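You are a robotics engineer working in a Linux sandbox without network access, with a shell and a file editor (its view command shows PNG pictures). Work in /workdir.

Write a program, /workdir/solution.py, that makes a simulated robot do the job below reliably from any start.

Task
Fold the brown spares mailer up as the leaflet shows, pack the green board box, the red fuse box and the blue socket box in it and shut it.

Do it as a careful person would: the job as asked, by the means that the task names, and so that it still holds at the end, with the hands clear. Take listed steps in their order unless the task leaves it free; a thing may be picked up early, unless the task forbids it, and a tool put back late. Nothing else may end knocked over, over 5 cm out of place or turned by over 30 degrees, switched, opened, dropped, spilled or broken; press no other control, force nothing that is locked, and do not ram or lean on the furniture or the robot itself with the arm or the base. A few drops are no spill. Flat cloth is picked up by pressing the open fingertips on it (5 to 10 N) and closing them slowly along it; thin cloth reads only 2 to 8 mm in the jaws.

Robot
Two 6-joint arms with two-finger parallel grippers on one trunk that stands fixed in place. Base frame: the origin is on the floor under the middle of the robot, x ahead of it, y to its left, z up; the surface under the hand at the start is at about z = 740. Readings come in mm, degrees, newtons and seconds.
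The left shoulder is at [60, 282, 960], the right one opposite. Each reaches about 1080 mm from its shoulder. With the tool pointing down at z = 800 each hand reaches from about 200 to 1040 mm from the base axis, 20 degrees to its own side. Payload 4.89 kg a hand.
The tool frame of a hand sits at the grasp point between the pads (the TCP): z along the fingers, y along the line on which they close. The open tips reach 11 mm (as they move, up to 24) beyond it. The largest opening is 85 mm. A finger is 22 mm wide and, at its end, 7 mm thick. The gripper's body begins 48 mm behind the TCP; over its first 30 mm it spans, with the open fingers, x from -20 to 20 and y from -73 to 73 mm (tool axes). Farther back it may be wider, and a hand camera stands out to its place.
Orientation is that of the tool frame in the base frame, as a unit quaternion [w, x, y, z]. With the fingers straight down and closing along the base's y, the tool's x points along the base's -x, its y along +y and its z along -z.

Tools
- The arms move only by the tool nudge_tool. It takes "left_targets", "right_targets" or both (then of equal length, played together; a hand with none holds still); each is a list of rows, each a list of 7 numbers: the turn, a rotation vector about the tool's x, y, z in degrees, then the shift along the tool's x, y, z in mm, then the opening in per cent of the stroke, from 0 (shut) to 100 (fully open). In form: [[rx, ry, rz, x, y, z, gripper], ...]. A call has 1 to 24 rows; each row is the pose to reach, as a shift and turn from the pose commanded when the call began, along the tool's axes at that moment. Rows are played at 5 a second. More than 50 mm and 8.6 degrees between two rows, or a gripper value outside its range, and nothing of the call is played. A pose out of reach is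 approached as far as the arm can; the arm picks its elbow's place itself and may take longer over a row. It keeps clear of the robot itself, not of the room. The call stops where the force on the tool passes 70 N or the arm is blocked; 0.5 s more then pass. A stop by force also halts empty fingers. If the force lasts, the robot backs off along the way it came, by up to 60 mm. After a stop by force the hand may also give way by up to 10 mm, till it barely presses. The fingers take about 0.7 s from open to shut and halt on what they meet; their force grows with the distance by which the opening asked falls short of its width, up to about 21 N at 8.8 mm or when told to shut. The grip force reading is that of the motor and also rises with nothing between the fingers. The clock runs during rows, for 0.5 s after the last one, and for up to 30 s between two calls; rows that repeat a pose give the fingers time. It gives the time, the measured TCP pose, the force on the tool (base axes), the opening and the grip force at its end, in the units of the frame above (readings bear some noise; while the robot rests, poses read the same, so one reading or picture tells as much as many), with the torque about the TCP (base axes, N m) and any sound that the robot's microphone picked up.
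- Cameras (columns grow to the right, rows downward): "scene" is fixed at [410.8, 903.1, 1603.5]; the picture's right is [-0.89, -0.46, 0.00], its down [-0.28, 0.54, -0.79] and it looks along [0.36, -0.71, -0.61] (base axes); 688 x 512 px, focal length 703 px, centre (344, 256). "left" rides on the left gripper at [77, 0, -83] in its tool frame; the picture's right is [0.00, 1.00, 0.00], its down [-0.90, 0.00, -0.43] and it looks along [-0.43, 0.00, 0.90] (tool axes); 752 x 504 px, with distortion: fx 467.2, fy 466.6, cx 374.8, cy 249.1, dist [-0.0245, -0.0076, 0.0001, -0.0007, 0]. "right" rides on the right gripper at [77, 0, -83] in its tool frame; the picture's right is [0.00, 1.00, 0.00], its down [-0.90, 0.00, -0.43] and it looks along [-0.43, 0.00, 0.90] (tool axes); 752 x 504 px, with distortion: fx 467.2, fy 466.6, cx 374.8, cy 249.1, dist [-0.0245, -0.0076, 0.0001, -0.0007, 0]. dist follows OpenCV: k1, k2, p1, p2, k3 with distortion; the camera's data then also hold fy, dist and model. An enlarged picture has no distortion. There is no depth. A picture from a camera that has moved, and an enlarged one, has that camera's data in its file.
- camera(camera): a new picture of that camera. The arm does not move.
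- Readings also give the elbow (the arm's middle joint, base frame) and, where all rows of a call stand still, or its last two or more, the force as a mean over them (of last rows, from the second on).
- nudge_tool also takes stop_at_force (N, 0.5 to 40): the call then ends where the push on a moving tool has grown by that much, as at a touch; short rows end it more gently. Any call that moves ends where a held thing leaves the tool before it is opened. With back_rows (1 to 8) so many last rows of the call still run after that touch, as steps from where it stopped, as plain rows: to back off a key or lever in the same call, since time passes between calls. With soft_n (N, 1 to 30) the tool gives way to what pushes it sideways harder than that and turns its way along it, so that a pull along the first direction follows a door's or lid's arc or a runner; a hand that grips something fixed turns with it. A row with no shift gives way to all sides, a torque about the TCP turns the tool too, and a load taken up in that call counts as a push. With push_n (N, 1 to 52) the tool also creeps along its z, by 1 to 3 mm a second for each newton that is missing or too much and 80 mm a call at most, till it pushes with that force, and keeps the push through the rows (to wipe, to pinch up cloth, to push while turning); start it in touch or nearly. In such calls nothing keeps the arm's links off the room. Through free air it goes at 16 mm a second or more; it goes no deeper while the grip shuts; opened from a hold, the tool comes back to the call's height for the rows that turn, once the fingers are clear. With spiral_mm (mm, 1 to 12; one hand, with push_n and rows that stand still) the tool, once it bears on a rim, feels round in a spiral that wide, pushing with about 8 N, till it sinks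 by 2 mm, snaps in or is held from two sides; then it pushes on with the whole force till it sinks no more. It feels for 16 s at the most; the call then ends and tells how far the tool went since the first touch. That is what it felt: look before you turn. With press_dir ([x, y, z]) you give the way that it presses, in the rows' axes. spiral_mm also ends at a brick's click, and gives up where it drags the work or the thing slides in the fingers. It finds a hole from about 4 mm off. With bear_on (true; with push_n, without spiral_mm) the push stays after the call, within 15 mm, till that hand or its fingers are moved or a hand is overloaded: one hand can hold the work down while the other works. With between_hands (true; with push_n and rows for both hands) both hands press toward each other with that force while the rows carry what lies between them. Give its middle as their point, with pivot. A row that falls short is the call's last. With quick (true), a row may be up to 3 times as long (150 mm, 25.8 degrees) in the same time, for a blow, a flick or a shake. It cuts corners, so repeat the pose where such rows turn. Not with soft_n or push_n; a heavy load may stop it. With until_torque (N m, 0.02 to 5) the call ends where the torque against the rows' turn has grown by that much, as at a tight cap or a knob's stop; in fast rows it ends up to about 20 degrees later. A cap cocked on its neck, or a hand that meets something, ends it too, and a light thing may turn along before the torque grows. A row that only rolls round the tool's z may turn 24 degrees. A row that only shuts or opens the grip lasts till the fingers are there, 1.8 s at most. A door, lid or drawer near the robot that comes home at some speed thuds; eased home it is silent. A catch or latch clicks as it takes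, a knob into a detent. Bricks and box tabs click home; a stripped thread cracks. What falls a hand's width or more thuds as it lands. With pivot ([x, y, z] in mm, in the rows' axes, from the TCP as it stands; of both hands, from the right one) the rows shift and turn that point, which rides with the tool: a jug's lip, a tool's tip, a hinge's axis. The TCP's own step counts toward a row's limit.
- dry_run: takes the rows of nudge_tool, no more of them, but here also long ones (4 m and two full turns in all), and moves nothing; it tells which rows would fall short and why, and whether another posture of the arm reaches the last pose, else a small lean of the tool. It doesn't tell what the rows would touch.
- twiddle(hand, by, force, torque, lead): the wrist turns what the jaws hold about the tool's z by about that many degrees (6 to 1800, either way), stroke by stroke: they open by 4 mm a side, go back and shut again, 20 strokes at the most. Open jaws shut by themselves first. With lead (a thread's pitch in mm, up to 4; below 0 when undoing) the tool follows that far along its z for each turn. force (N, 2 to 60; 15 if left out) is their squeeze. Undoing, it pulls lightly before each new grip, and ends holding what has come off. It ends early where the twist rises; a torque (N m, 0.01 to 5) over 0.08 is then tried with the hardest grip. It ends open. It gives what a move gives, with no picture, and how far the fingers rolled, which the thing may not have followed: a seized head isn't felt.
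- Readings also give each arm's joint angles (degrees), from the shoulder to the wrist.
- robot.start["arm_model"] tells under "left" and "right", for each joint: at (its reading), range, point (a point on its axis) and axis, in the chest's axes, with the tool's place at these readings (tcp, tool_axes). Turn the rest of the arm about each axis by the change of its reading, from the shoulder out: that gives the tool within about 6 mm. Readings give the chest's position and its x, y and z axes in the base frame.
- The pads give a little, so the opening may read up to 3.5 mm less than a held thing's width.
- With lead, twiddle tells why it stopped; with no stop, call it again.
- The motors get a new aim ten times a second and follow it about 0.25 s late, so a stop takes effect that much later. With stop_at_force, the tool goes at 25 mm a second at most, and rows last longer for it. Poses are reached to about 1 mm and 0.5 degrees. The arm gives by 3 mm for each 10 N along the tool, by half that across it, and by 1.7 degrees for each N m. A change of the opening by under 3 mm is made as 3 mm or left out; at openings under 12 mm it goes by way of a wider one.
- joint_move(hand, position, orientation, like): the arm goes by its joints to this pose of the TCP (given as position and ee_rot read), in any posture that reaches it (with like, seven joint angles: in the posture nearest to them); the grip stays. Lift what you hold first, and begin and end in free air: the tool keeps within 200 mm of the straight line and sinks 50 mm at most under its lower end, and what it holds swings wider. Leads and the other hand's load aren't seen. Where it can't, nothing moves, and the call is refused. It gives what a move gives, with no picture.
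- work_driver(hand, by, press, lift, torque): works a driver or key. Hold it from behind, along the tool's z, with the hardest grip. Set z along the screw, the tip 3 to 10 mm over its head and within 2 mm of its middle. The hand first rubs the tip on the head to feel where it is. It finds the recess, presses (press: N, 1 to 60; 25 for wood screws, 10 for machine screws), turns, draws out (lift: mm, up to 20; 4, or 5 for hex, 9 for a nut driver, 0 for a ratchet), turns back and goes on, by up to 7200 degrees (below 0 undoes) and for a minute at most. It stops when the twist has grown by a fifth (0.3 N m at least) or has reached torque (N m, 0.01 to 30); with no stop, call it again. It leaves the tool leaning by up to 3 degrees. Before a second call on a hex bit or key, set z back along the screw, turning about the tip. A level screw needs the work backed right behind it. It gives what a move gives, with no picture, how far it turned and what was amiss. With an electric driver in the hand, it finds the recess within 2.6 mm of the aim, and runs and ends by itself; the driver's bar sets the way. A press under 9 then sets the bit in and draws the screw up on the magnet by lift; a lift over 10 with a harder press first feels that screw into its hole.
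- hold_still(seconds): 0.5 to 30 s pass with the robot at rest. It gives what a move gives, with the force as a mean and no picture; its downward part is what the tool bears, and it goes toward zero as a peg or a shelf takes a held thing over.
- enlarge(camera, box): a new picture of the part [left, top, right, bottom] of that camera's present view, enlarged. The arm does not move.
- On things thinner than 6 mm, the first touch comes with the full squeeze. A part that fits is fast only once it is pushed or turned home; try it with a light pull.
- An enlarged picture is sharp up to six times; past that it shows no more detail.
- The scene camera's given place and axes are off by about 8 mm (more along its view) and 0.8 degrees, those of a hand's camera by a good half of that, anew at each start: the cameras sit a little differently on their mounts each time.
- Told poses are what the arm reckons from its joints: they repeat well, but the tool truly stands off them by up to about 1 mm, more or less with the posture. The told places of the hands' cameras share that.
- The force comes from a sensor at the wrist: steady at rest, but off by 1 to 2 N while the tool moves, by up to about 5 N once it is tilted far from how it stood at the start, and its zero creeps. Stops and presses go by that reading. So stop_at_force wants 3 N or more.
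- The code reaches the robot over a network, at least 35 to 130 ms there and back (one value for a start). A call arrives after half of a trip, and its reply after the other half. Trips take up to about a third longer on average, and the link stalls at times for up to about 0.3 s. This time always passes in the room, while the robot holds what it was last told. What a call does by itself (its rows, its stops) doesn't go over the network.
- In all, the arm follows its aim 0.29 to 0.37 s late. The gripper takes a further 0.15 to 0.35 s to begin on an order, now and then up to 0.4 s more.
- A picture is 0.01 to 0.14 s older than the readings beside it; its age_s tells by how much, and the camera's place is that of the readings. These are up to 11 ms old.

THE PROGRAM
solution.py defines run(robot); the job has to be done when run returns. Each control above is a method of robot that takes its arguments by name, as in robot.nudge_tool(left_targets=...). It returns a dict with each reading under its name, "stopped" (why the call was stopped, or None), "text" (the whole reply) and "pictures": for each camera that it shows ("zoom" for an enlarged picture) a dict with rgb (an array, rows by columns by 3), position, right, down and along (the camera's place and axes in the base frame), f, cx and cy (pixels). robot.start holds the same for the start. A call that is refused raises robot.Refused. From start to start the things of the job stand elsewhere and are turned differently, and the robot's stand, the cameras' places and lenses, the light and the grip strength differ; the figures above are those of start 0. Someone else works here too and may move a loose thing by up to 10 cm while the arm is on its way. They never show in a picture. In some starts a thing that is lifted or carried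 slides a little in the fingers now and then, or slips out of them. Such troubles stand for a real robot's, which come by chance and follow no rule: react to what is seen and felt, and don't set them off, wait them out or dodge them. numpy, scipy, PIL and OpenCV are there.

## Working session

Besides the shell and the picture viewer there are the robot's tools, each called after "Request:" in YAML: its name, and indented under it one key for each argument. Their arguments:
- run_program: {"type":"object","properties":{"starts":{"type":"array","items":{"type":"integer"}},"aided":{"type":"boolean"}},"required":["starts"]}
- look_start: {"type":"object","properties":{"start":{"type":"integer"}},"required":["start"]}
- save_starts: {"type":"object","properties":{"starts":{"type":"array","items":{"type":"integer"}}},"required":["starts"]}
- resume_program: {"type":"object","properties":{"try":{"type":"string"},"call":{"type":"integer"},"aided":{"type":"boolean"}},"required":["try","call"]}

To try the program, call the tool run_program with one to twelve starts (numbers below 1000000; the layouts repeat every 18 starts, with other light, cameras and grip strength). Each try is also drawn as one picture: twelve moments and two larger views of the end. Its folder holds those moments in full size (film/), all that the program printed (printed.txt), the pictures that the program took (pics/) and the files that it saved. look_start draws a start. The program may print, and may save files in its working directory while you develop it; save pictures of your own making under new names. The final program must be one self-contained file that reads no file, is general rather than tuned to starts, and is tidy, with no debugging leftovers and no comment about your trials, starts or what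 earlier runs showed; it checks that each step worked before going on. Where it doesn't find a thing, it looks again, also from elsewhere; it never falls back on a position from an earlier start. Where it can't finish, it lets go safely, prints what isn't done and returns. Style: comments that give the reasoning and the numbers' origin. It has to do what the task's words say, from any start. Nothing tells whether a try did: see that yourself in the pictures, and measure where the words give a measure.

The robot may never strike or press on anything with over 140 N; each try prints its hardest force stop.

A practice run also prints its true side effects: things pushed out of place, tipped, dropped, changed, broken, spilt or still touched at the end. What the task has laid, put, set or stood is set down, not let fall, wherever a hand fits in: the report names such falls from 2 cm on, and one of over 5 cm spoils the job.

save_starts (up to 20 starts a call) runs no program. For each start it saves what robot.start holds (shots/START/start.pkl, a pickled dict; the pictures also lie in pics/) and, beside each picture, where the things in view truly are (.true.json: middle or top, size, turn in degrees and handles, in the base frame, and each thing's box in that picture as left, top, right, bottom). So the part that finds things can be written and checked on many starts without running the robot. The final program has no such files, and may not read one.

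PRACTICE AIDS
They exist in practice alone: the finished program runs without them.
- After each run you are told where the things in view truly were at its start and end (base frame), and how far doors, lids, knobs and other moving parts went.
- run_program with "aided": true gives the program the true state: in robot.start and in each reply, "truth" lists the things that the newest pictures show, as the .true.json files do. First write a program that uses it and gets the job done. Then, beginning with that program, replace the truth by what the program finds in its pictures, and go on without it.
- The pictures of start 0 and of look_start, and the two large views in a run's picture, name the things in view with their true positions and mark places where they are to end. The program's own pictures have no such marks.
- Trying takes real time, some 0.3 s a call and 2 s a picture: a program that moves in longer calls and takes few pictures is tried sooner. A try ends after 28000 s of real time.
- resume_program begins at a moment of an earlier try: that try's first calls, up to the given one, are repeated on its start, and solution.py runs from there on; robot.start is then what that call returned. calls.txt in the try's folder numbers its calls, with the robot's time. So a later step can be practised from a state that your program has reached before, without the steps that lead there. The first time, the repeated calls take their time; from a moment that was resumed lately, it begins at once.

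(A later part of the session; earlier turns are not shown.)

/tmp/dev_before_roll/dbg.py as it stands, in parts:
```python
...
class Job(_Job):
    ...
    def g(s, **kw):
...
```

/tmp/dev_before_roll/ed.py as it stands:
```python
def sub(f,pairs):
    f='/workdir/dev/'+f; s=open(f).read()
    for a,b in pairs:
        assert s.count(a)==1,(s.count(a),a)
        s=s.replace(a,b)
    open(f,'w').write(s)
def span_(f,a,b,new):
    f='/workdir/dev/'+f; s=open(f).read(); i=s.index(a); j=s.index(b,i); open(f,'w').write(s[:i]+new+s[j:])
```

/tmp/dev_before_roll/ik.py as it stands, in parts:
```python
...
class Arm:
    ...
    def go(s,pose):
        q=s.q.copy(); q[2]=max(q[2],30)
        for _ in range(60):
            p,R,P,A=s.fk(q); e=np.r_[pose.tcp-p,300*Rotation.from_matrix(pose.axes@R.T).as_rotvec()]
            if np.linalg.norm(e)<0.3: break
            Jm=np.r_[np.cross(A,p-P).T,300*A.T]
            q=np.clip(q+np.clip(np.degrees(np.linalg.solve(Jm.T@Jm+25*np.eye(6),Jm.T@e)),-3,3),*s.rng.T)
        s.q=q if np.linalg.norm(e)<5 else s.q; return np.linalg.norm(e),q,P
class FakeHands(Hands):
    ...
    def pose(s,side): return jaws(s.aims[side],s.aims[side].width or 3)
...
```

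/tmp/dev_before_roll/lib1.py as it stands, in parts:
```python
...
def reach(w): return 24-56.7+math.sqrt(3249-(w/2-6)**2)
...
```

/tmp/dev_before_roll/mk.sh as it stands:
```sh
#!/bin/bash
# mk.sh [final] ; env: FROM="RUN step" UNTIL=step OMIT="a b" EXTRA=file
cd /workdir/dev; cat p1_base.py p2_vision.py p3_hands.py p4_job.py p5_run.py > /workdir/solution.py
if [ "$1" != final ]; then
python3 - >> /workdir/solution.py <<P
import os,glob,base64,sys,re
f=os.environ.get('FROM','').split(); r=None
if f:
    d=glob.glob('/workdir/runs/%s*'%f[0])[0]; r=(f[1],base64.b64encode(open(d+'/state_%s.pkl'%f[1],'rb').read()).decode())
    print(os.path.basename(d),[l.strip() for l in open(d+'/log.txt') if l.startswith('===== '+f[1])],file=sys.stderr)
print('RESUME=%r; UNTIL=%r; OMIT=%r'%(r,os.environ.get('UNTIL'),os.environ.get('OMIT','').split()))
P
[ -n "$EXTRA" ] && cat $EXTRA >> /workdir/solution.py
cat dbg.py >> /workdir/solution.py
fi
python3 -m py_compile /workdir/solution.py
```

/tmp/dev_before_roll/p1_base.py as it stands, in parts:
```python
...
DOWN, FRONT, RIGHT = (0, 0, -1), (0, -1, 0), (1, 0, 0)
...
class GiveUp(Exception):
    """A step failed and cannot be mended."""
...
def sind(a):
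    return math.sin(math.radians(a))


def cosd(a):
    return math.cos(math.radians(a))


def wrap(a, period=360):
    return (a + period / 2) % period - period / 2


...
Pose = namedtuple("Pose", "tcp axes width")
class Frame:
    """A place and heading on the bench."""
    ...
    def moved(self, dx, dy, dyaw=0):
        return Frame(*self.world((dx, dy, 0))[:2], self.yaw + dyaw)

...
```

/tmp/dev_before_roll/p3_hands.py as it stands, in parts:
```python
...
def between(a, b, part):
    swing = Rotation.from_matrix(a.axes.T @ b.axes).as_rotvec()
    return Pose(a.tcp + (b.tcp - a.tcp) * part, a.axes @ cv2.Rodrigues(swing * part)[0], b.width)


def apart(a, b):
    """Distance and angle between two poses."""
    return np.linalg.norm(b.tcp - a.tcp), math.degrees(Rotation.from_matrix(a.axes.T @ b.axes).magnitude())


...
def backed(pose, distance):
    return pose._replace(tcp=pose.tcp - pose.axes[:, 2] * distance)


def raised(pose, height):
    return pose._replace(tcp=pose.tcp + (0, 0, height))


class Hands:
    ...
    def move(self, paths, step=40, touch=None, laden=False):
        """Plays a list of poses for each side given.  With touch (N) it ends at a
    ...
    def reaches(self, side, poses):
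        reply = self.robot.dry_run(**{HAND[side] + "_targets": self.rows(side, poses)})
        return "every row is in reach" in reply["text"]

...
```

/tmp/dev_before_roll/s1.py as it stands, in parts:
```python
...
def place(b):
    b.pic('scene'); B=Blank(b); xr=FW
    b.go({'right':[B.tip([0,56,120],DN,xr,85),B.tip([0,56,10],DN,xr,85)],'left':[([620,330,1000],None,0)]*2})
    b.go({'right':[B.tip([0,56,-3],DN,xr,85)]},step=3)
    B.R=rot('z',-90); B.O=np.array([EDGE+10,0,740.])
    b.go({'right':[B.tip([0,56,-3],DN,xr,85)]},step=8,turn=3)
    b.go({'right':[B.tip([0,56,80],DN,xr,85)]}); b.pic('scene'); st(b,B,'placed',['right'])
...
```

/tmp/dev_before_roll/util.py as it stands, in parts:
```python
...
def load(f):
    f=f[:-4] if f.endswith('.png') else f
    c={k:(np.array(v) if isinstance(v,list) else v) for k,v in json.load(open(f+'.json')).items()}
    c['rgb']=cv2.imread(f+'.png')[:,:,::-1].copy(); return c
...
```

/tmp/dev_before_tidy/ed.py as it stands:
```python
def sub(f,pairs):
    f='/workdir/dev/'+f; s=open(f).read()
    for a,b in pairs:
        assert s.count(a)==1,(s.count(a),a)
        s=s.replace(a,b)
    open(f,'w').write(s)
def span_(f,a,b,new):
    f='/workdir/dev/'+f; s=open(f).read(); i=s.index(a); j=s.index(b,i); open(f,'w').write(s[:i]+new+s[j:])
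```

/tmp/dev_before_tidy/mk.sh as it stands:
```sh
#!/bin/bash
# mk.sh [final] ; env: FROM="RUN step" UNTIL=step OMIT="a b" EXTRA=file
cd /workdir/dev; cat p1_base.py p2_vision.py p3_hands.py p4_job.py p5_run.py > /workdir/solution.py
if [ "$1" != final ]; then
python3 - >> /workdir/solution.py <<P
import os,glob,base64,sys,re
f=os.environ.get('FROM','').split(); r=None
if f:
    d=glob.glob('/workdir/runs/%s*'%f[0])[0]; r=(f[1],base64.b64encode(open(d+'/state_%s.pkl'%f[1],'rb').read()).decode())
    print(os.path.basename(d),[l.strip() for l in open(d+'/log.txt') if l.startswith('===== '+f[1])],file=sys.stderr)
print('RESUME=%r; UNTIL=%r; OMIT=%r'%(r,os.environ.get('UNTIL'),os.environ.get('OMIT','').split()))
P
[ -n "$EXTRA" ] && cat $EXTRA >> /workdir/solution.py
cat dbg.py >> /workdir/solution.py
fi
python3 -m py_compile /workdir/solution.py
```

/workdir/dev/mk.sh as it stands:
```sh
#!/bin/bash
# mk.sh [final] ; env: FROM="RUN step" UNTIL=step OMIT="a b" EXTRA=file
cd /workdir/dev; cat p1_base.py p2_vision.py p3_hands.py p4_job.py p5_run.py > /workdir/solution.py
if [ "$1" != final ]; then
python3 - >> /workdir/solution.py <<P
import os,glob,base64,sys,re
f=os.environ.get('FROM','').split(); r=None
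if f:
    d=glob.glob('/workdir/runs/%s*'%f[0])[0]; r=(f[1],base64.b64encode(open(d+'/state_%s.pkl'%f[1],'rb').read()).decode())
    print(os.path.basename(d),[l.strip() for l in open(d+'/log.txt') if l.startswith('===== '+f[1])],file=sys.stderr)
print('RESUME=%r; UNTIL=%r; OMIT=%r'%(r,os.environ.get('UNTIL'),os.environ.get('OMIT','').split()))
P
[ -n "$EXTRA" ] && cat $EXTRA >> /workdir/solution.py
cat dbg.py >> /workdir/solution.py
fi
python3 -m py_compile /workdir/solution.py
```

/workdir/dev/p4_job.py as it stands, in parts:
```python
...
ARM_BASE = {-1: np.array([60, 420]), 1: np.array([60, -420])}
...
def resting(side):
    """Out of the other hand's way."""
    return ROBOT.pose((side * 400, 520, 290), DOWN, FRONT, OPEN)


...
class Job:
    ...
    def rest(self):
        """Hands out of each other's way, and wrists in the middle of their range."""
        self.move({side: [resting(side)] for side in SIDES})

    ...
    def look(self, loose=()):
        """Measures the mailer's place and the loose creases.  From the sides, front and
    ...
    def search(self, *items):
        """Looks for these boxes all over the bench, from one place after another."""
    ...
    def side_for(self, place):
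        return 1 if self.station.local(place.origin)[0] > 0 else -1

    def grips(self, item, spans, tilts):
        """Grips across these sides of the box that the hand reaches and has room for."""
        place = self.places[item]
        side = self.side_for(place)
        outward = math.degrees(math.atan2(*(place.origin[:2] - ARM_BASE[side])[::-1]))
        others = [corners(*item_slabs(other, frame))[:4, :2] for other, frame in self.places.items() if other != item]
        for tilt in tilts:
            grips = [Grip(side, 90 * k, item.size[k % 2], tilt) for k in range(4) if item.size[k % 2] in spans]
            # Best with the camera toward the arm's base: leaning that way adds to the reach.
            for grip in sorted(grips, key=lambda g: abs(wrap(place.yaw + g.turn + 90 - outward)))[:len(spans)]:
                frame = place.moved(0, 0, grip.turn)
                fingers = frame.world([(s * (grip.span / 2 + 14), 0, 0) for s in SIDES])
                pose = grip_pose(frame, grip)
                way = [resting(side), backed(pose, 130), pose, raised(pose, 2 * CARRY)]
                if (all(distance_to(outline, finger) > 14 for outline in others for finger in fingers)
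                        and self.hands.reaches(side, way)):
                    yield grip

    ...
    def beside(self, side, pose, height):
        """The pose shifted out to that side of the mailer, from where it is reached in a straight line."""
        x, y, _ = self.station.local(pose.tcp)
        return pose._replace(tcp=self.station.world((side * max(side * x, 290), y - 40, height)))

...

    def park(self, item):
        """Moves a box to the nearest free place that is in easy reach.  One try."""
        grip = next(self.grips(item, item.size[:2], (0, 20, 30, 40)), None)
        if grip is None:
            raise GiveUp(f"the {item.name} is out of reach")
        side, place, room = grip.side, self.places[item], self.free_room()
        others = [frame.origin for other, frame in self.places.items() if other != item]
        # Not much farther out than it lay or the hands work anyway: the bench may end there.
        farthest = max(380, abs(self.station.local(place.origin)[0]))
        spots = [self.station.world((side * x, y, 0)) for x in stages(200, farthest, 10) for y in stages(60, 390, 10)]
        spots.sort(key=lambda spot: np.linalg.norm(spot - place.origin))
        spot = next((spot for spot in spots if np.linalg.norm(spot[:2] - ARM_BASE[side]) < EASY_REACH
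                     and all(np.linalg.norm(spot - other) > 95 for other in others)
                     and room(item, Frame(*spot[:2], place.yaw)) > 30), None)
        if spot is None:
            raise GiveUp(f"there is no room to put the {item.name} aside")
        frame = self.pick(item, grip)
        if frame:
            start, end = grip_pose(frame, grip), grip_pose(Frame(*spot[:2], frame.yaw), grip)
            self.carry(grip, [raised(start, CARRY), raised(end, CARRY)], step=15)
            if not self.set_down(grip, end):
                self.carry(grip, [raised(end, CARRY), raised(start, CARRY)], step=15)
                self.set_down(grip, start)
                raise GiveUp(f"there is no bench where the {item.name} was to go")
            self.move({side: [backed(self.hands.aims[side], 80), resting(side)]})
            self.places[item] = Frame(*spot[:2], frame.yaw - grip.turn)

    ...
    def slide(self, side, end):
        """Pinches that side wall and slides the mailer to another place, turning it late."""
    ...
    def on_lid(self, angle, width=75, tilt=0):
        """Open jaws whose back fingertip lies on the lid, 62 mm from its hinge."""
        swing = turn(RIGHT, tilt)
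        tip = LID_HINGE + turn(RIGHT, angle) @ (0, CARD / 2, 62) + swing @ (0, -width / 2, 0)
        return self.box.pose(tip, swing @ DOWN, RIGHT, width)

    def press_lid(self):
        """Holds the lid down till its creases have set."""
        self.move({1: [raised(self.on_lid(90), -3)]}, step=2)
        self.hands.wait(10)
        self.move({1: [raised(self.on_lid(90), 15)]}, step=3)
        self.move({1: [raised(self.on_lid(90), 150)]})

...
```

```bash
cd /workdir; sed -n '/^ *5[0-9] /,$p' runs/054_start113/log.txt | cut -c1-250 | tail -32; echo; sed -n '/===== shut/,$p' runs/054_start112/log.txt | cut -c1-130 | tail -14; echo; grep -B5 -A2 "fit 0.13" runs/054_start103/log.txt | cut -c1-150
```

```text
 50 grips:1075 DRY None right hand would fall short: row 2, 3, 4 (row 2: joint 3 at its end (1 is at the shoulder); short by 83.0 mm and 10.0 degrees; no clear posture reaches the last pose from here)
 51 grips:1075 DRY  every row is in reach
 52 rest:683 |l -391 -83 290 F0 1 0 w85|r 409 -79 289 F0 0 0 w85 | M -0 -1 2 y0.3 t0|
 53 pick:1093 |r 217 389 122 F-1 0 0 w85 | M -0 -1 2 y0.3 t0|
ITEM blue socket box 1022 -226 158 ('err [ 2.1 -0.7  8. ] 0', 'tilt', 0, True)
 55 pick:1099 |r 230 413 43 F0 0 0 w52 | M -0 -1 2 y0.3 t0| B(284 497 8 y66 t0) 
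 56 pick:1100 |r 234 424 11 F0 0 0 w52 | M -0 -1 2 y0.3 t0|
 57 pick:1101 |r 235 425 7 F0 0 0 w26 | M -0 -1 2 y0.3 t0|
 58 pick:1104 |r 217 389 122 F0 0 -1 w85 | M -0 -1 2 y0.3 t0|
 59 pick:1106 |r 410 -79 289 F-1 1 0 w85 | M -0 -1 2 y0.3 t0|
 60 survey_views:686 |l -331 98 330 F0 0 0 w85|r 348 101 330 F0 1 0 w85 | M -0 -1 2 y0.3 t0|
ITEM blue socket box 1102 -279 156 ('err [4.7 1.2 8. ] 0', 'tilt', 0, True)
 63 grips:1075 DRY None right hand would fall short: row 2, 3, 4 (row 2: joint 3 at its end (1 is at the shoulder); short by 103.0 mm and 11.0 degrees; no clear posture reaches the last pose from here)
 64 grips:1075 DRY None right hand would fall short: row 2, 3, 4 (row 2: joint 3 at its end (1 is at the shoulder); short by 157.0 mm and 7.0 degrees; no clear posture reaches the last pose from here)
 65 grips:1075 DRY None right hand would fall short: row 2, 3, 4 (row 2: joint 3 at its end (1 is at the shoulder); short by 155.0 mm and 16.0 degrees; no clear posture reaches the last pose from here)
 66 grips:1075 DRY None right hand would fall short: row 2, 3, 4 (row 2: joint 3 at its end (1 is at the shoulder); short by 35.0 mm and 2.0 degrees; no clear posture reaches the last pose from here)
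 67 grips:1075 DRY None right hand would fall short: row 2, 3, 4 (row 2: joint 3 at its end (1 is at the shoulder); short by 82.0 mm and 10.0 degrees; no clear posture reaches the last pose from here)
 68 grips:1075 DRY None right hand would fall short: row 3, 4 (row 3: joint 3 at its end (1 is at the shoulder); short by 71.0 mm and 0.0 degrees; no clear posture reaches the last pose from here)
 69 grips:1075 DRY None right hand would fall short: row 2, 3, 4 (row 2: joint 3 at its end (1 is at the shoulder); short by 49.0 mm and 6.0 degrees; no clear posture reaches the last pose from here)
 70 grips:1075 DRY None right hand would fall short: row 3, 4 (row 3: joint 3 at its end (1 is at the shoulder); short by 18.0 mm and 0.0 degrees; no clear posture reaches the last pose from here)
 71 grips:1075 DRY None right hand would fall short: row 2, 3, 4 (row 2: joint 3 at its end (1 is at the shoulder); short by 23.0 mm and 3.0 degrees; no clear posture reaches the last pose from here)
FAILED place_blank GiveUp('the blue socket box is out of reach')
END 73

253 lower_lid:1359 |l -100 1 60 F-1 2 13 w72|r 19 -31 88 F2 2 1 w61 | M 0 2 1 y-0.4 t0|lid=64
254 lower_lid:1359 |l -100 1 60 F-2 2 13 w72|r 19 -41 80 F1 3 2 w76 | M 0 2 1 y-0.4 t0|lid=72 tf=103
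255 lower_lid:1359 |l -100 1 60 F-1 2 13 w72|r 19 -43 71 F1 0 2 w76 | M 0 2 1 y-0.4 t0|lid=81 tf=98
256 lower_lid:1359 |l -100 1 60 F-2 2 13 w72|r 19 -43 66 F1 -1 2 w75 | M 0 2 1 y-0.4 t0|lid=85 tf=94
257 press_lid:1321 |l -100 1 60 F-1 2 13 w72|r 19 -43 64 F1 0 3 w76 | M 0 2 1 y-0.4 t0|lid=87
258 press_lid:1322 |l -100 1 60 F-2 2 13 w72|r 19 -43 64 F1 0 3 w76 | M 0 2 1 y-0.4 t0|tf=92
259 press_lid:1323 |l -100 1 60 F-2 2 13 w72|r 20 -43 80 F0 -1 -1 w75 | M 0 2 1 y-0.4 t0|
260 press_lid:1324 |l -100 1 60 F-2 2 13 w72|r 20 -44 216 F0 0 -1 w75 | M 0 2 1 y-0.4 t0|
261 lower_lid:1361 |l -99 0 152 F-1 2 -1 w70 | M 0 2 1 y-0.4 t0| STOP stopped in row 3 (left hand): the held thing left the tool; 
262 lower_lid:1361 |l -99 0 212 F-2 2 0 w70|r 20 -44 214 F0 -1 -1 w75 | M 0 2 1 y-0.4 t0|
263 look:724 |l -175 -42 303 F-2 2 -1 w85|r 174 -39 303 F0 1 -1 w85 | M 0 2 1 y-0.4 t0|
SEE fit 0.98 at 708 0 -90.7 err [-0.7  1.2] -0.3 lid=84 |  t0.2
FLAP lid 88 87.5 False
END 265

 34 drag_blank:784 |l -140 187 2 F3 0 10 w86 | M -73 161 2 y64.4 t0|
 35 drag_blank:784 |l -140 187 1 F4 1 8 w86 | M -73 193 2 y97.4 t0|
 36 drag_blank:784 |l -127 187 2 F1 -2 9 w86 | M -67 208 1 y111.4 t0|
 37 drag_blank:786 |l -154 -213 290 F0 0 -1 w85 | M -46 14 2 y-44.8 t0|
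 38 look:724 |l -175 20 303 F0 0 -1 w85|r 175 19 303 F0 0 0 w85 | M -46 14 2 y-44.8 t0|
SEE fit 0.13 at 541 145 -145.8 err [-62.3  20.6] -34.2  |  t0.2
SEE fit 0.95 at 606 163 -180.5 err [1.8 0.4] 0.5  |  t1.9
 41 rest:683 |l 88 -236 290 F0 0 0 w85|r 82 564 290 F0 0 0 w85 | M 2 0 2 y0.5 t0|
```

```bash
cd /workdir; cat dev/ik.py
```

```text
"""offline reach check: exec this"""
import pickle,sys
for _f in ('p1_base','p2_vision','p3_hands','p4_job'): exec(open('/workdir/dev/%s.py'%_f).read())
np.set_printoptions(precision=0,suppress=True,linewidth=200)
S=pickle.load(open('/workdir/shots/2/start.pkl','rb'))
J=[0,1,3,4,5,6]; DETAIL=0
class Arm:
    def __init__(s,side):
        m=S['arm_model'][HAND[side]]; s.q0=np.array(m['at'])[J]; s.rng=np.array(m['range'])[J]
        s.pt=np.array(m['point'])[J]+S['chest position']; s.ax=np.array(m['axis'])[J]; s.tcp=np.array(m['tcp'])+S['chest position']; s.R=np.array(m['tool_axes']).T; s.q=s.q0.copy()
    def fk(s,q):
        R=np.eye(3);t=np.zeros(3);P=[];A=[]
        for p,a,d in zip(s.pt,s.ax,q-s.q0):
            P.append(R@p+t);A.append(R@a); r=turn(a,d); t=t+R@(p-r@p); R=R@r
        return R@s.tcp+t,R@s.R,np.array(P),np.array(A)
    def go(s,pose):
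        q=s.q.copy(); q[2]=max(q[2],30)
        for _ in range(60):
            p,R,P,A=s.fk(q); e=np.r_[pose.tcp-p,300*Rotation.from_matrix(pose.axes@R.T).as_rotvec()]
            if np.linalg.norm(e)<0.3: break
            Jm=np.r_[np.cross(A,p-P).T,300*A.T]
            q=np.clip(q+np.clip(np.degrees(np.linalg.solve(Jm.T@Jm+25*np.eye(6),Jm.T@e)),-3,3),*s.rng.T)
        s.q=q if np.linalg.norm(e)<5 else s.q; return np.linalg.norm(e),q,P
class FakeHands(Hands):
    def __init__(s):
        s.arms={k:Arm(k) for k in SIDES}; s.aims={k:Pose(a.tcp,a.R,85) for k,a in s.arms.items()}; s.log=[]; s.mounts={}
    heard=property(lambda s:'click click',lambda s,v:None)
    def pose(s,side): return jaws(s.aims[side],s.aims[side].width or 3)
    def move(s,paths,step=40,**kw):
        f=sys._getframe(1)
        for k,tr in s.divided(paths,40).items():
            for p in tr:
                e,q,P=s.arms[k].go(p); s.log.append((f.f_code.co_name+':%d'%f.f_lineno*DETAIL,k,e,q,P,p))
            s.aims[k]=tr[-1]
    def wait(s,t): pass
    def reaches(s,*a): return True
def mock(st,lifter):
    job=Job.__new__(Job); job.hands=h=FakeHands(); job.move=h.move; job.box=job.station=st; job.angles={}; job.lifter=lifter
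    def look(loose=()): job.move({s:[viewpoint(job.station,s)] for s in SIDES})
    job.look=look
    look(); job.fold_back(); look(); job.fold_front(); look(); job.fold_ears(1); look(); job.fold_ears(-1); look(); job.lock_sides(); job.face_robot() if abs(st.yaw+90)>15 else 0; look(); job.fold_wing(1); look(); job.fold_wing(-1); look(); job.shut_lid(); look()
    return h.log
def report(log,all=False):
    seen={}
    for n,k,e,q,P,p in log: seen.setdefault((n,k),[]).append((e,*q,np.hypot(*P[3:,:2].T).min(),P[2:,2].min()-740))
    for (n,k),v in seen.items():
        v=np.array(v); lo,hi=v.min(0),v.max(0)
        bad=hi[0]>1 or lo[3]<15 or hi[3]>155 or lo[5]<15 and hi[5]>-15 or hi[5]>160 or lo[7]<200
        if bad or all: print('  %-15s%2d err %3.0f'%(n,k,hi[0]),' '.join('%4.0f..%-4.0f'%z for z in zip(lo[1:7],hi[1:7])),'trunk %.0f low %.0f'%(lo[7],lo[8]),'*' if bad else '')
```

```bash
cd /workdir; cat > /tmp/r.py <<'E'
exec(open('/workdir/dev/ik.py').read())
def ok(side,poses):
    a=Arm(side); cur=Pose(a.tcp,a.R,85)
    for p in [resting(side)]+poses:
        n=max(1,int(max(apart(cur,p)[0]/40,apart(cur,p)[1]/8))+1)
        for k in range(n): e,q,P=a.go(between(cur,p,(k+1)/n))
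        if e>2: return None
        cur=p
    return q,P
side=1
print('rng',Arm(1).rng.tolist())
for bearing in (0,20):
  for cam,name in ((FRONT,'camdown'),((0,1,0),'camup')):
    for tilt in (40,50,60,70):
        if name=='camdown' and tilt>40: continue
        o=[]
        for off in (-45,-25,0,25,45):
            lo,hi=850,1250
            while hi-lo>8:
                d=(lo+hi)/2; xy=ARM_BASE[side]+d*np.array([cosd(bearing),sind(bearing)])
                f=Frame(*xy,bearing-90+off)
                p=f.pose((0,10*sind(tilt),4+11*sind(tilt)),(0,sind(tilt),-cosd(tilt)),cam,40)
                r=ok(side,[backed(p,130),p,raised(p,30)])
                if r: lo=d; last=r
                else: hi=d
            o.append(int(lo))
        print(bearing,name,tilt,o,last[0],'low',last[1][2:,2].min()-740)
E
time python3 /tmp/r.py; python3 - <<'E'
import json
for i in range(18):
    T={}
    for c in ('left','right','scene'):
        t=json.load(open(f'/workdir/shots/{i}/pics/000_{c}.true.json'))
        for x in (t['things'] if isinstance(t,dict) else t): T[x['name']]=x
    print(i,[int(min(((x['centre'][0]-60)**2+(x['centre'][1]-s*420)**2)**.5 for s in (-1,1))) for n,x in T.items() if n.endswith(' box')],end='; ')
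print([n for n in T if 'mailer' not in n])
E
```

```text
rng [[-170.0, 170.0], [-95.0, 112.0], [2.0, 164.0], [-66.0, 273.0], [-170.0, 170.0], [-175.0, 175.0]]
0 camdown 40 [1018, 1043, 1062, 1050, 1025] [-16.  87.   9. 118.  56. -54.] low 167.24873379948508
0 camup 40 [1018, 1043, 850, 1050, 1025] [-16.  87.   9. 118.  56. 126.] low 167.15622274689042
0 camup 50 [1018, 1056, 850, 1062, 1031] [-17.  86.  17. 132.  47. 129.] low 148.2170085675857
0 camup 60 [1018, 1056, 850, 1068, 1031] [-19.  89.  19. 145.  39. 135.] low 114.96868827381195
0 camup 70 [1000, 1043, 850, 1050, 1018] [-20.  93.  19. 160.  31. 144.] low 59.25884381847732
20 camdown 40 [1018, 1043, 1062, 1050, 1025] [  4.  87.   9. 118.  56. -54.] low 167.24873379948485
20 camup 40 [1018, 1043, 1062, 1050, 1025] [  4.  87.   9. 118.  56. 126.] low 167.15622274688985
20 camup 50 [1018, 1056, 1075, 1062, 1031] [  3.  86.  17. 132.  47. 129.] low 148.21700856758537
20 camup 60 [1018, 1056, 1056, 1068, 1031] [  1.  89.  19. 145.  39. 135.] low 114.96868827381218
20 camup 70 [1000, 1043, 850, 1050, 1018] [ -0.  93.  19. 160.  31. 144.] low 59.25884381847777
0 [893, 720, 866]; 1 [901, 829, 955]; 2 [929, 727, 801]; 3 [775, 768, 866]; 4 [754, 855, 908]; 5 [879, 724, 979]; 6 [778, 772, 789]; 7 [987, 824, 999]; 8 [858, 985, 972]; 9 [881, 835, 726]; 10 [879, 869, 995]; 11 [971, 848, 883]; 12 [803, 953, 878]; 13 [1004, 689, 709]; 14 [880, 815, 765]; 15 [763, 912, 716]; 16 [679, 939, 801]; 17 [753, 989, 1017]; ['green board box', 'red fuse box', 'blue socket box']
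real	0m15.356s
user	0m14.874s
sys	0m0.175s
```

```bash
cd /workdir; cat > /tmp/e.py <<'E'
exec(open('/workdir/dev/ed.py').read())
sub('p4_job.py',[
('''    def grips(self, item, spans, tilts):
''','''    def outward(self, place):
        """A frame on that place with Y pointing away from the arm that serves it."""
        x, y = place.origin[:2] - ARM_BASE[self.side_for(place)]
        return Frame(place.x, place.y, math.degrees(math.atan2(y, x)) - 90)

    def grips(self, item, spans, tilts):
'''),
('''        side = self.side_for(place)
        outward = math.degrees(math.atan2(*(place.origin[:2] - ARM_BASE[side])[::-1]))
''','''        side, outward = self.side_for(place), self.outward(place)
'''),
("abs(wrap(place.yaw + g.turn + 90 - outward))","abs(wrap(place.yaw + g.turn - outward.yaw))"),
('''    def park(self, item):
        """Moves a box to the nearest free place that is in easy reach.  One try."""
        grip = next(self.grips(item, item.size[:2], (0, 20, 30, 40)), None)
        if grip is None:
            raise GiveUp(f"the {item.name} is out of reach")
''','''    def rake(self, item):
        """Draws a box that no grip gets at nearer, with a fingertip on its top.  Leaning
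        straight away from the arm, the hand reaches some 50 mm farther than in a grip."""
        side, frame = self.side_for(self.places[item]), self.outward(self.places[item])

        def tip(y, height):
            # The place is that of the tip's lower corner, 11 mm off its middle.
            return frame.pose((0, y + 11 * cosd(45), item.size[2] + height + 11 * sind(45)), (0, 1, -1))

        # As near the box's middle as can be; its edge is 17 mm from there at the least.
        start = next((y for y in (0, -6, -12) if self.hands.reaches(
            side, [resting(side), backed(tip(y, 15), 100), tip(y, 15), tip(y, -5)])), None)
        if start is None:
            raise GiveUp(f"the {item.name} is out of reach")
        hover = backed(tip(start, 15), 100)
        self.rest()
        self.move({side: [self.beside(side, hover, 170), hover, tip(start, 15)]})
        if self.move({side: [tip(start, -5)]}, step=3, touch=5):
            self.move({side: [tip(start, -2), tip(start - 70, -2)]}, step=6)
        self.move({side: [raised(self.hands.aims[side], 40), self.beside(side, hover, 170), resting(side)]})
        self.search(*self.places)

    def park(self, item):
        """Moves a box to the nearest free place that is in easy reach.  One try."""
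        # Beyond 40 degrees the hand's camera would touch the bench.
        grip = next(self.grips(item, item.size[:2], (0, 20, 30, 40)), None)
        if grip is None:
            self.rake(item)
            return
'''),
('''        """Holds the lid down till its creases have set."""
        self.move({1: [raised(self.on_lid(90), -3)]}, step=2)
''','''        """Holds the lid down, with the tuck about on the floor, till its creases have set."""
        self.move({1: [raised(self.on_lid(90), -5)]}, step=2)
'''),
])
E
python3 /tmp/e.py; FROM="054_start113 place_blank" dev/mk.sh
```

```text
054_start113 ['===== place_blank after call 14']
```

Request:
resume_program:
  try: "054_start113"
  call: 14
  aided: true

```text
start 113: the program ran to its end; ended at 693 s after 299 calls; force stops 0; side effects: none; picture: runs/055_start113/film.png
truly, at the start (base frame, mm): brown spares mailer middle [721.0, 104.0, 741.0], turned -122.0 degrees; green board box middle [937.0, 351.0, 748.0], turned -3.0 degrees; brown spares mailer inside top [725.0, 101.0, 743.0], turned -122.0 degrees; red fuse box middle [764.0, -249.0, 748.0], turned -36.0 degrees; blue socket box middle [1020.0, -225.0, 748.0], turned 158.0 degrees; brown spares mailer right inner wall middle [619.0, -58.0, 741.0], turned to 0.0 degrees (shut 90.0, open 0.0); brown spares mailer right wall top middle [637.0, -30.0, 741.0], turned to 0.0 degrees (shut 90.0, open 0.0); brown spares mailer right outer wall middle [655.0, -1.0, 741.0], turned to -0.0 degrees (shut 90.0, open 0.0); brown spares mailer right front ear middle [590.0, 52.0, 741.0], turned to -0.0 degrees (shut 90.0, open 0.0); brown spares mailer right back ear middle [731.0, -37.0, 741.0], turned to 0.0 degrees (shut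 90.0, open 0.0); brown spares mailer left front ear middle [712.0, 244.0, 741.0], turned to -0.0 degrees (shut 90.0, open 0.0); brown spares mailer front wall middle [650.0, 149.0, 741.0], turned to 0.0 degrees (shut 90.0, open 0.0); brown spares mailer right lid wing middle [807.0, -74.0, 741.0], turned to 0.0 degrees (shut 90.0, open 0.0); brown spares mailer left outer wall middle [787.0, 208.0, 741.0], turned to -0.0 degrees (shut 90.0, open 0.0); brown spares mailer left wall top middle [805.0, 237.0, 741.0], turned to 0.0 degrees (shut 90.0, open 0.0); brown spares mailer left inner wall middle [823.0, 265.0, 741.0], turned to 0.0 degrees (shut 90.0, open 0.0)
truly, at the end (base frame, mm): brown spares mailer left wall top middle [659.0, 95.0, 803.0], turned to 82.5 degrees (shut 90.0, open 0.0); brown spares mailer right wall top middle [659.0, -86.0, 803.0], turned to 80.3 degrees (shut 90.0, open 0.0); brown spares mailer left lid wing middle [660.0, 84.0, 778.0], turned to 97.7 degrees (shut 90.0, open 0.0); brown spares mailer right lid wing middle [660.0, -75.0, 778.0], turned to 96.4 degrees (shut 90.0, open 0.0); brown spares mailer left outer wall middle [659.0, 98.0, 772.0], turned to 89.6 degrees (shut 90.0, open 0.0); brown spares mailer right outer wall middle [659.0, -89.0, 772.0], turned to 89.6 degrees (shut 90.0, open 0.0); brown spares mailer left inner wall middle [659.0, 91.0, 773.0], turned to 96.8 degrees (shut 90.0, open 0.0); brown spares mailer right inner wall middle [659.0, -82.0, 774.0], turned to 99.0 degrees (shut 90.0, open 0.0); brown spares mailer lid middle [659.0, 5.0, 800.0], turned to 91.3 degrees (shut 90.0, open 0.0); brown spares mailer front wall middle [605.0, 5.0, 772.0], turned to 89.2 degrees (shut 90.0, open 0.0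); brown spares mailer tuck flap middle [608.0, 5.0, 771.0], turned to 88.3 degrees (shut 90.0, open 0.0); brown spares mailer back wall middle [712.0, 5.0, 772.0], turned to 91.2 degrees (shut 90.0, open 0.0)
truly, parts that move: brown spares mailer right inner wall turns from 90 (shut) to 0 (open) degrees: 0 at the start, 0 to 109.7 on the way, 99 at the end; brown spares mailer right wall top turns from 90 (shut) to 0 (open) degrees: 0 at the start, -0.1 to 99.4 on the way, 80.3 at the end; brown spares mailer right outer wall turns from 90 (shut) to 0 (open) degrees: -0 at the start, -0 to 90.2 on the way, 89.6 at the end; brown spares mailer right front ear turns from 90 (shut) to 0 (open) degrees: -0 at the start, -0 to 153.3 on the way, 89.5 at the end; brown spares mailer right back ear turns from 90 (shut) to 0 (open) degrees: 0 at the start, -5.2 to 140.9 on the way, 89.5 at the end; brown spares mailer left front ear turns from 90 (shut) to 0 (open) degrees: -0 at the start, -0 to 150 on the way, 89.5 at the end; brown spares mailer front wall turns from 90 (shut) to 0 (open) degrees: 0 at the start, -0.2 to 133.9 on the way, 89.2 at the end; brown spares mailer right lid wing turns from 90 (shut) to 0 (open) degrees: 0 at the start, 0 to 162.2 on the way, 96.4 at the end
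The mailer is folded, packed and shut.
```

```bash
cd /workdir; d=$(ls -d runs/055*); grep -B3 -A22 -m1 " rake:" $d/log.txt | grep -v DRY | cut -c1-170; grep -E "press_lid|FLAP lid" $d/log.txt | cut -c1-140
```

```text
 71 rest:683 |l -391 -85 290 F1 1 0 w85|r 408 -75 291 F0 0 0 w85 | M -0 -1 2 y-0.4 t0|
 72 rake:1165 |r 280 511 38 F-1 0 -1 w0 | M -0 -1 2 y-0.4 t0|
 73 rake:1166 |r 280 512 24 F1 1 0 w0 | M -0 -1 2 y-0.4 t0| STOP stopped in row 7 (right hand): the force on the tool changed by as muc
 74 rake:1167 |r 290 442 24 F-1 3 3 w0 | M -0 -1 2 y-0.4 t0| B(290 431 7 y66 t0) 
 75 rake:1168 |r 409 -76 289 F0 0 0 w85 | M -0 -1 2 y-0.4 t0|
 76 survey_views:686 |l -334 94 330 F0 1 0 w85|r 347 103 329 F0 0 0 w85 | M -0 -1 2 y-0.4 t0|
ITEM green board box 940 351 176 ('err [2.7 0.4 8. ] 1', 'tilt', 0, True)
ITEM red fuse box 766 -250 144 ('err [1.9 0.5 8. ] -0', 'tilt', 0, True)
ITEM blue socket box 1032 -288 156 ('err [4.  0.8 8. ] 0', 'tilt', 0, True)
 83 rest:683 |l -392 -85 290 F0 0 0 w85|r 409 -76 289 F0 0 1 w85 | M -0 -1 2 y-0.4 t0|
 84 pick:1097 |r 275 399 123 F0 0 -1 w85 | M -0 -1 2 y-0.4 t0|
ITEM blue socket box 1029 -289 156 ('err [ 1.2 -1.2  8. ] 0', 'tilt', 0, True)
 86 pick:1103 |r 288 422 42 F0 0 0 w52 | M -0 -1 2 y-0.4 t0|
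 87 pick:1104 |r 293 433 10 F0 1 0 w52 | M -0 -1 2 y-0.4 t0|
 88 pick:1105 |r 293 434 7 F0 0 0 w35 | M -0 -1 2 y-0.4 t0| B(291 429 7 y66 t0) 
 89 park:1192 |r 293 295 34 F0 1 -1 w35 | M -0 -1 2 y-0.4 t0| B(290 290 34 y66 t0) 
 90 set_down:1123 |r 293 295 7 F0 0 1 w35 | M -0 -1 2 y-0.4 t0| B(290 291 7 y66 t0)  STOP stopped in row 11 (right hand): the force on the tool changed by as mu
 91 set_down:1126 |r 289 285 36 F-1 1 -1 w44 | M -0 -1 2 y-0.4 t0|
 92 park:1197 |r 409 -76 289 F0 1 0 w85 | M -0 -1 2 y-0.4 t0|
305 press_lid:1349 |l -100 1 60 F-1 0 11 w72|r 20 -46 61 F0 1 5 w76 | M -0 0 1 y0.9 t0|lid=91 tf=88
306 press_lid:1350 |l -100 1 60 F-2 1 11 w72|r 20 -46 61 F0 1 5 w76 | M -0 0 1 y0.9 t0|
307 press_lid:1351 |l -100 1 60 F-1 1 11 w72|r 20 -46 79 F0 0 -1 w75 | M -0 0 1 y0.9 t0|
308 press_lid:1352 |l -100 1 60 F-2 1 11 w72|r 20 -45 215 F-1 1 -1 w75 | M -0 0 1 y0.9 t0|
FLAP lid 92 91.3 False
```

```bash
cd /workdir; cat > /tmp/x.py <<'E'
_pk=Job.pack
def _pack(s):
    s.slide(-1, s.box.moved(128,0)); s.look(); _pk(s)
Job.pack=_pack
E
FROM="055_start113 pack" EXTRA=/tmp/x.py dev/mk.sh; tail -2 runs/055_start113/calls.txt | cut -c1-100
```

```text
312 692.6 s camera
313 692.7 s camera055_start113 ['===== pack after call 201']
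```

Request:
resume_program:
  try: "055_start113"
  call: 201
  aided: true

```text
start 113: the program ran to its end; ended at 772 s after 144 calls; force stops 0; side effects: none; picture: runs/056_start113/film.png
truly, at the start (base frame, mm): brown spares mailer middle [721.0, 104.0, 741.0], turned -122.0 degrees; green board box middle [937.0, 351.0, 748.0], turned -3.0 degrees; brown spares mailer inside top [725.0, 101.0, 743.0], turned -122.0 degrees; red fuse box middle [764.0, -249.0, 748.0], turned -36.0 degrees; blue socket box middle [1020.0, -225.0, 748.0], turned 158.0 degrees; brown spares mailer right inner wall middle [619.0, -58.0, 741.0], turned to 0.0 degrees (shut 90.0, open 0.0); brown spares mailer right wall top middle [637.0, -30.0, 741.0], turned to 0.0 degrees (shut 90.0, open 0.0); brown spares mailer right outer wall middle [655.0, -1.0, 741.0], turned to -0.0 degrees (shut 90.0, open 0.0); brown spares mailer right front ear middle [590.0, 52.0, 741.0], turned to -0.0 degrees (shut 90.0, open 0.0); brown spares mailer right back ear middle [731.0, -37.0, 741.0], turned to 0.0 degrees (shut 90.0, open 0.0); brown spares mailer left front ear middle [712.0, 244.0, 741.0], turned to -0.0 degrees (shut 90.0, open 0.0); brown spares mailer front wall middle [650.0, 149.0, 741.0], turned to 0.0 degrees (shut 90.0, open 0.0); brown spares mailer right lid wing middle [807.0, -74.0, 741.0], turned to 0.0 degrees (shut 90.0, open 0.0); brown spares mailer left outer wall middle [787.0, 208.0, 741.0], turned to -0.0 degrees (shut 90.0, open 0.0); brown spares mailer left wall top middle [805.0, 237.0, 741.0], turned to 0.0 degrees (shut 90.0, open 0.0); brown spares mailer left inner wall middle [823.0, 265.0, 741.0], turned to 0.0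 degrees (shut 90.0, open 0.0)
truly, at the end (base frame, mm): brown spares mailer left wall top middle [658.0, 94.0, 803.0], turned to 83.5 degrees (shut 90.0, open 0.0); brown spares mailer right wall top middle [659.0, -87.0, 803.0], turned to 80.8 degrees (shut 90.0, open 0.0); brown spares mailer left lid wing middle [659.0, 83.0, 778.0], turned to 97.1 degrees (shut 90.0, open 0.0); brown spares mailer right lid wing middle [660.0, -76.0, 778.0], turned to 97.1 degrees (shut 90.0, open 0.0); brown spares mailer left outer wall middle [658.0, 97.0, 772.0], turned to 89.6 degrees (shut 90.0, open 0.0); brown spares mailer right outer wall middle [659.0, -90.0, 772.0], turned to 89.6 degrees (shut 90.0, open 0.0); brown spares mailer left inner wall middle [658.0, 90.0, 773.0], turned to 95.8 degrees (shut 90.0, open 0.0); brown spares mailer right inner wall middle [659.0, -83.0, 774.0], turned to 98.5 degrees (shut 90.0, open 0.0); brown spares mailer lid middle [659.0, 4.0, 800.0], turned to 91.4 degrees (shut 90.0, open 0.0); brown spares mailer back wall middle [712.0, 4.0, 772.0], turned to 91.1 degrees (shut 90.0, open 0.0); brown spares mailer front wall middle [604.0, 3.0, 772.0], turned to 89.3 degrees (shut 90.0, open 0.0); brown spares mailer tuck flap middle [607.0, 4.0, 771.0], turned to 88.2 degrees (shut 90.0, open 0.0)
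truly, parts that move: brown spares mailer right inner wall turns from 90 (shut) to 0 (open) degrees: 0 at the start, 0 to 109.7 on the way, 98.5 at the end; brown spares mailer right wall top turns from 90 (shut) to 0 (open) degrees: 0 at the start, -0.1 to 99.4 on the way, 80.8 at the end; brown spares mailer right outer wall turns from 90 (shut) to 0 (open) degrees: -0 at the start, -0 to 90.2 on the way, 89.6 at the end; brown spares mailer right front ear turns from 90 (shut) to 0 (open) degrees: -0 at the start, -0 to 153.3 on the way, 89.5 at the end; brown spares mailer right back ear turns from 90 (shut) to 0 (open) degrees: 0 at the start, -5.2 to 140.9 on the way, 89.5 at the end; brown spares mailer left front ear turns from 90 (shut) to 0 (open) degrees: -0 at the start, -0 to 150 on the way, 89.5 at the end; brown spares mailer front wall turns from 90 (shut) to 0 (open) degrees: 0 at the start, -0.2 to 133.9 on the way, 89.3 at the end; brown spares mailer right lid wing turns from 90 (shut) to 0 (open) degrees: 0 at the start, 0 to 163.3 on the way, 97.1 at the end
The mailer is folded, packed and shut.
```

```bash
cd /workdir; d=$(ls -d runs/056*); grep -E "slide|^SEE|^ITEM|FAILED|STOP|=====|set_down" $d/log.txt | cut -c1-150 | head -60
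```

```text
===== pack after call 201
202 slide:1266 |l -90 -8 75 F0 0 0 w35 | M 0 -3 1 y0.5 t0|bw=89 fw=89 lbe=90 lfe=90 liw=97 low=90 lwt=82 riw=99 rwt=80
203 slide:1267 |l -90 -8 39 F-1 1 0 w10 | M 0 -3 2 y0.5 t0|
204 slide:1268 |l 8 -8 39 F-1 1 0 w10 | M 98 -3 2 y0.5 t0|
205 slide:1268 |l 38 -8 39 F-1 0 0 w10 | M 128 -3 2 y0.5 t0|
SEE fit 0.95 at 655 -124 -90.5 err [ 0.3 -2. ] 0.5  |  t0.2
ITEM green board box 937 351 177 ('err [0.3 0.4 8. ] 0', 'tilt', 0, True)
220 set_down:1123 |l -37 2 18 F-1 1 1 w45 | M 0 -2 1 y0.5 t0| G(-37 0 17 y89 t14)  STOP stopped in row 15 (left hand): the force on the tool changed b
221 set_down:1126 |l -30 -3 48 F-1 0 0 w54 | M 0 -2 1 y0.5 t0| G(-38 0 11 y89 t0) 
SEE fit 0.97 at 655 -124 -90.5 err [-0.4 -2.1] 0.5  |  t0.1
230 slide:1266 |l -89 -8 75 F-1 1 0 w35 | M -0 -2 1 y0.5 t0|
231 slide:1267 |l -89 -8 40 F-1 0 0 w10 | M 1 -2 2 y0.5 t0| G(-37 0 11 y89 t0) 
232 slide:1268 |l -165 -8 39 F0 0 0 w10 | M -74 -2 2 y-0.5 t0| G(-113 0 11 y89 t0) 
233 slide:1268 |l -165 -8 39 F0 0 0 w10 | M -74 -2 2 y-0.5 t0|
SEE fit 0.96 at 655 -49 -90.6 err [-0.4 -1.6] -0.4  |  t0.2
ITEM red fuse box 765 -250 145 ('err [1.6 0.3 8. ] -1', 'tilt', 0, True)
ITEM red fuse box 765 -250 144 ('err [1.2 0.1 8. ] -0', 'tilt', 0, True)
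255 set_down:1123 |r 34 -25 13 F-1 0 0 w49 | M -0 -2 1 y-0.4 t0| R(32 -25 17 y0 t14)  STOP stopped in row 16 (right hand): the force on the tool chang
256 set_down:1126 |r 27 -25 44 F0 0 0 w59 | M -0 -2 1 y-0.4 t0| R(34 -25 11 y0 t0) 
SEE fit 0.97 at 655 -49 -90.7 err [-0.4 -1.9] -0.3  |  t0.1
ITEM blue socket box 890 -286 156 ('err [1.2 0.4 8. ] 0', 'tilt', 0, True)
275 set_down:1123 |r 34 23 16 F-1 1 0 w54 | M -0 -2 1 y-0.3 t0| B(33 19 17 y0 t14)  STOP stopped in row 16 (right hand): the force on the tool changed
276 set_down:1126 |r 27 15 46 F0 0 -1 w64 | M -0 -2 1 y-0.3 t0| B(35 19 11 y0 t0) 
SEE fit 0.97 at 655 -49 -90.6 err [-0.4 -1.6] -0.4  |  t0.1
===== turn_wings_in after call 284
285 slide:1266 |r 90 -8 75 F-1 1 0 w35 | M -0 -2 1 y-0.4 t0|
286 slide:1267 |r 90 -8 40 F-1 0 0 w10 | M -0 -2 2 y-0.4 t0|
287 slide:1268 |r 36 -8 39 F0 0 0 w10 | M -53 -2 2 y0.6 t0| G(-92 0 11 y89 t0)  R(-19 -25 11 y0 t0)  B(-18 19 11 y0 t0) 
288 slide:1268 |r 37 -8 39 F0 0 1 w10 | M -53 -2 2 y0.6 t0|
SEE fit 0.98 at 655 5 -90.3 err [ 0.2 -1.7] 0.3  |  t0.1
SEE fit 0.97 at 656 5 -90.3 err [-0. -1.] 0.3  |  t0.2
SEE fit 0.99 at 657 4 -90.3 err [-0.9 -1.3] 0.3  |  t0.2
===== shut after call 314
341 lower_lid:1389 |l -99 0 144 F0 0 -2 w70 | M 0 1 1 y0.3 t0| STOP stopped in row 3 (left hand): the held thing left the tool; the comman
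SEE fit 0.92 at 659 3 -89.8 err [-0.8 -0.9] -0.2 lid=76 |  t0.2
```

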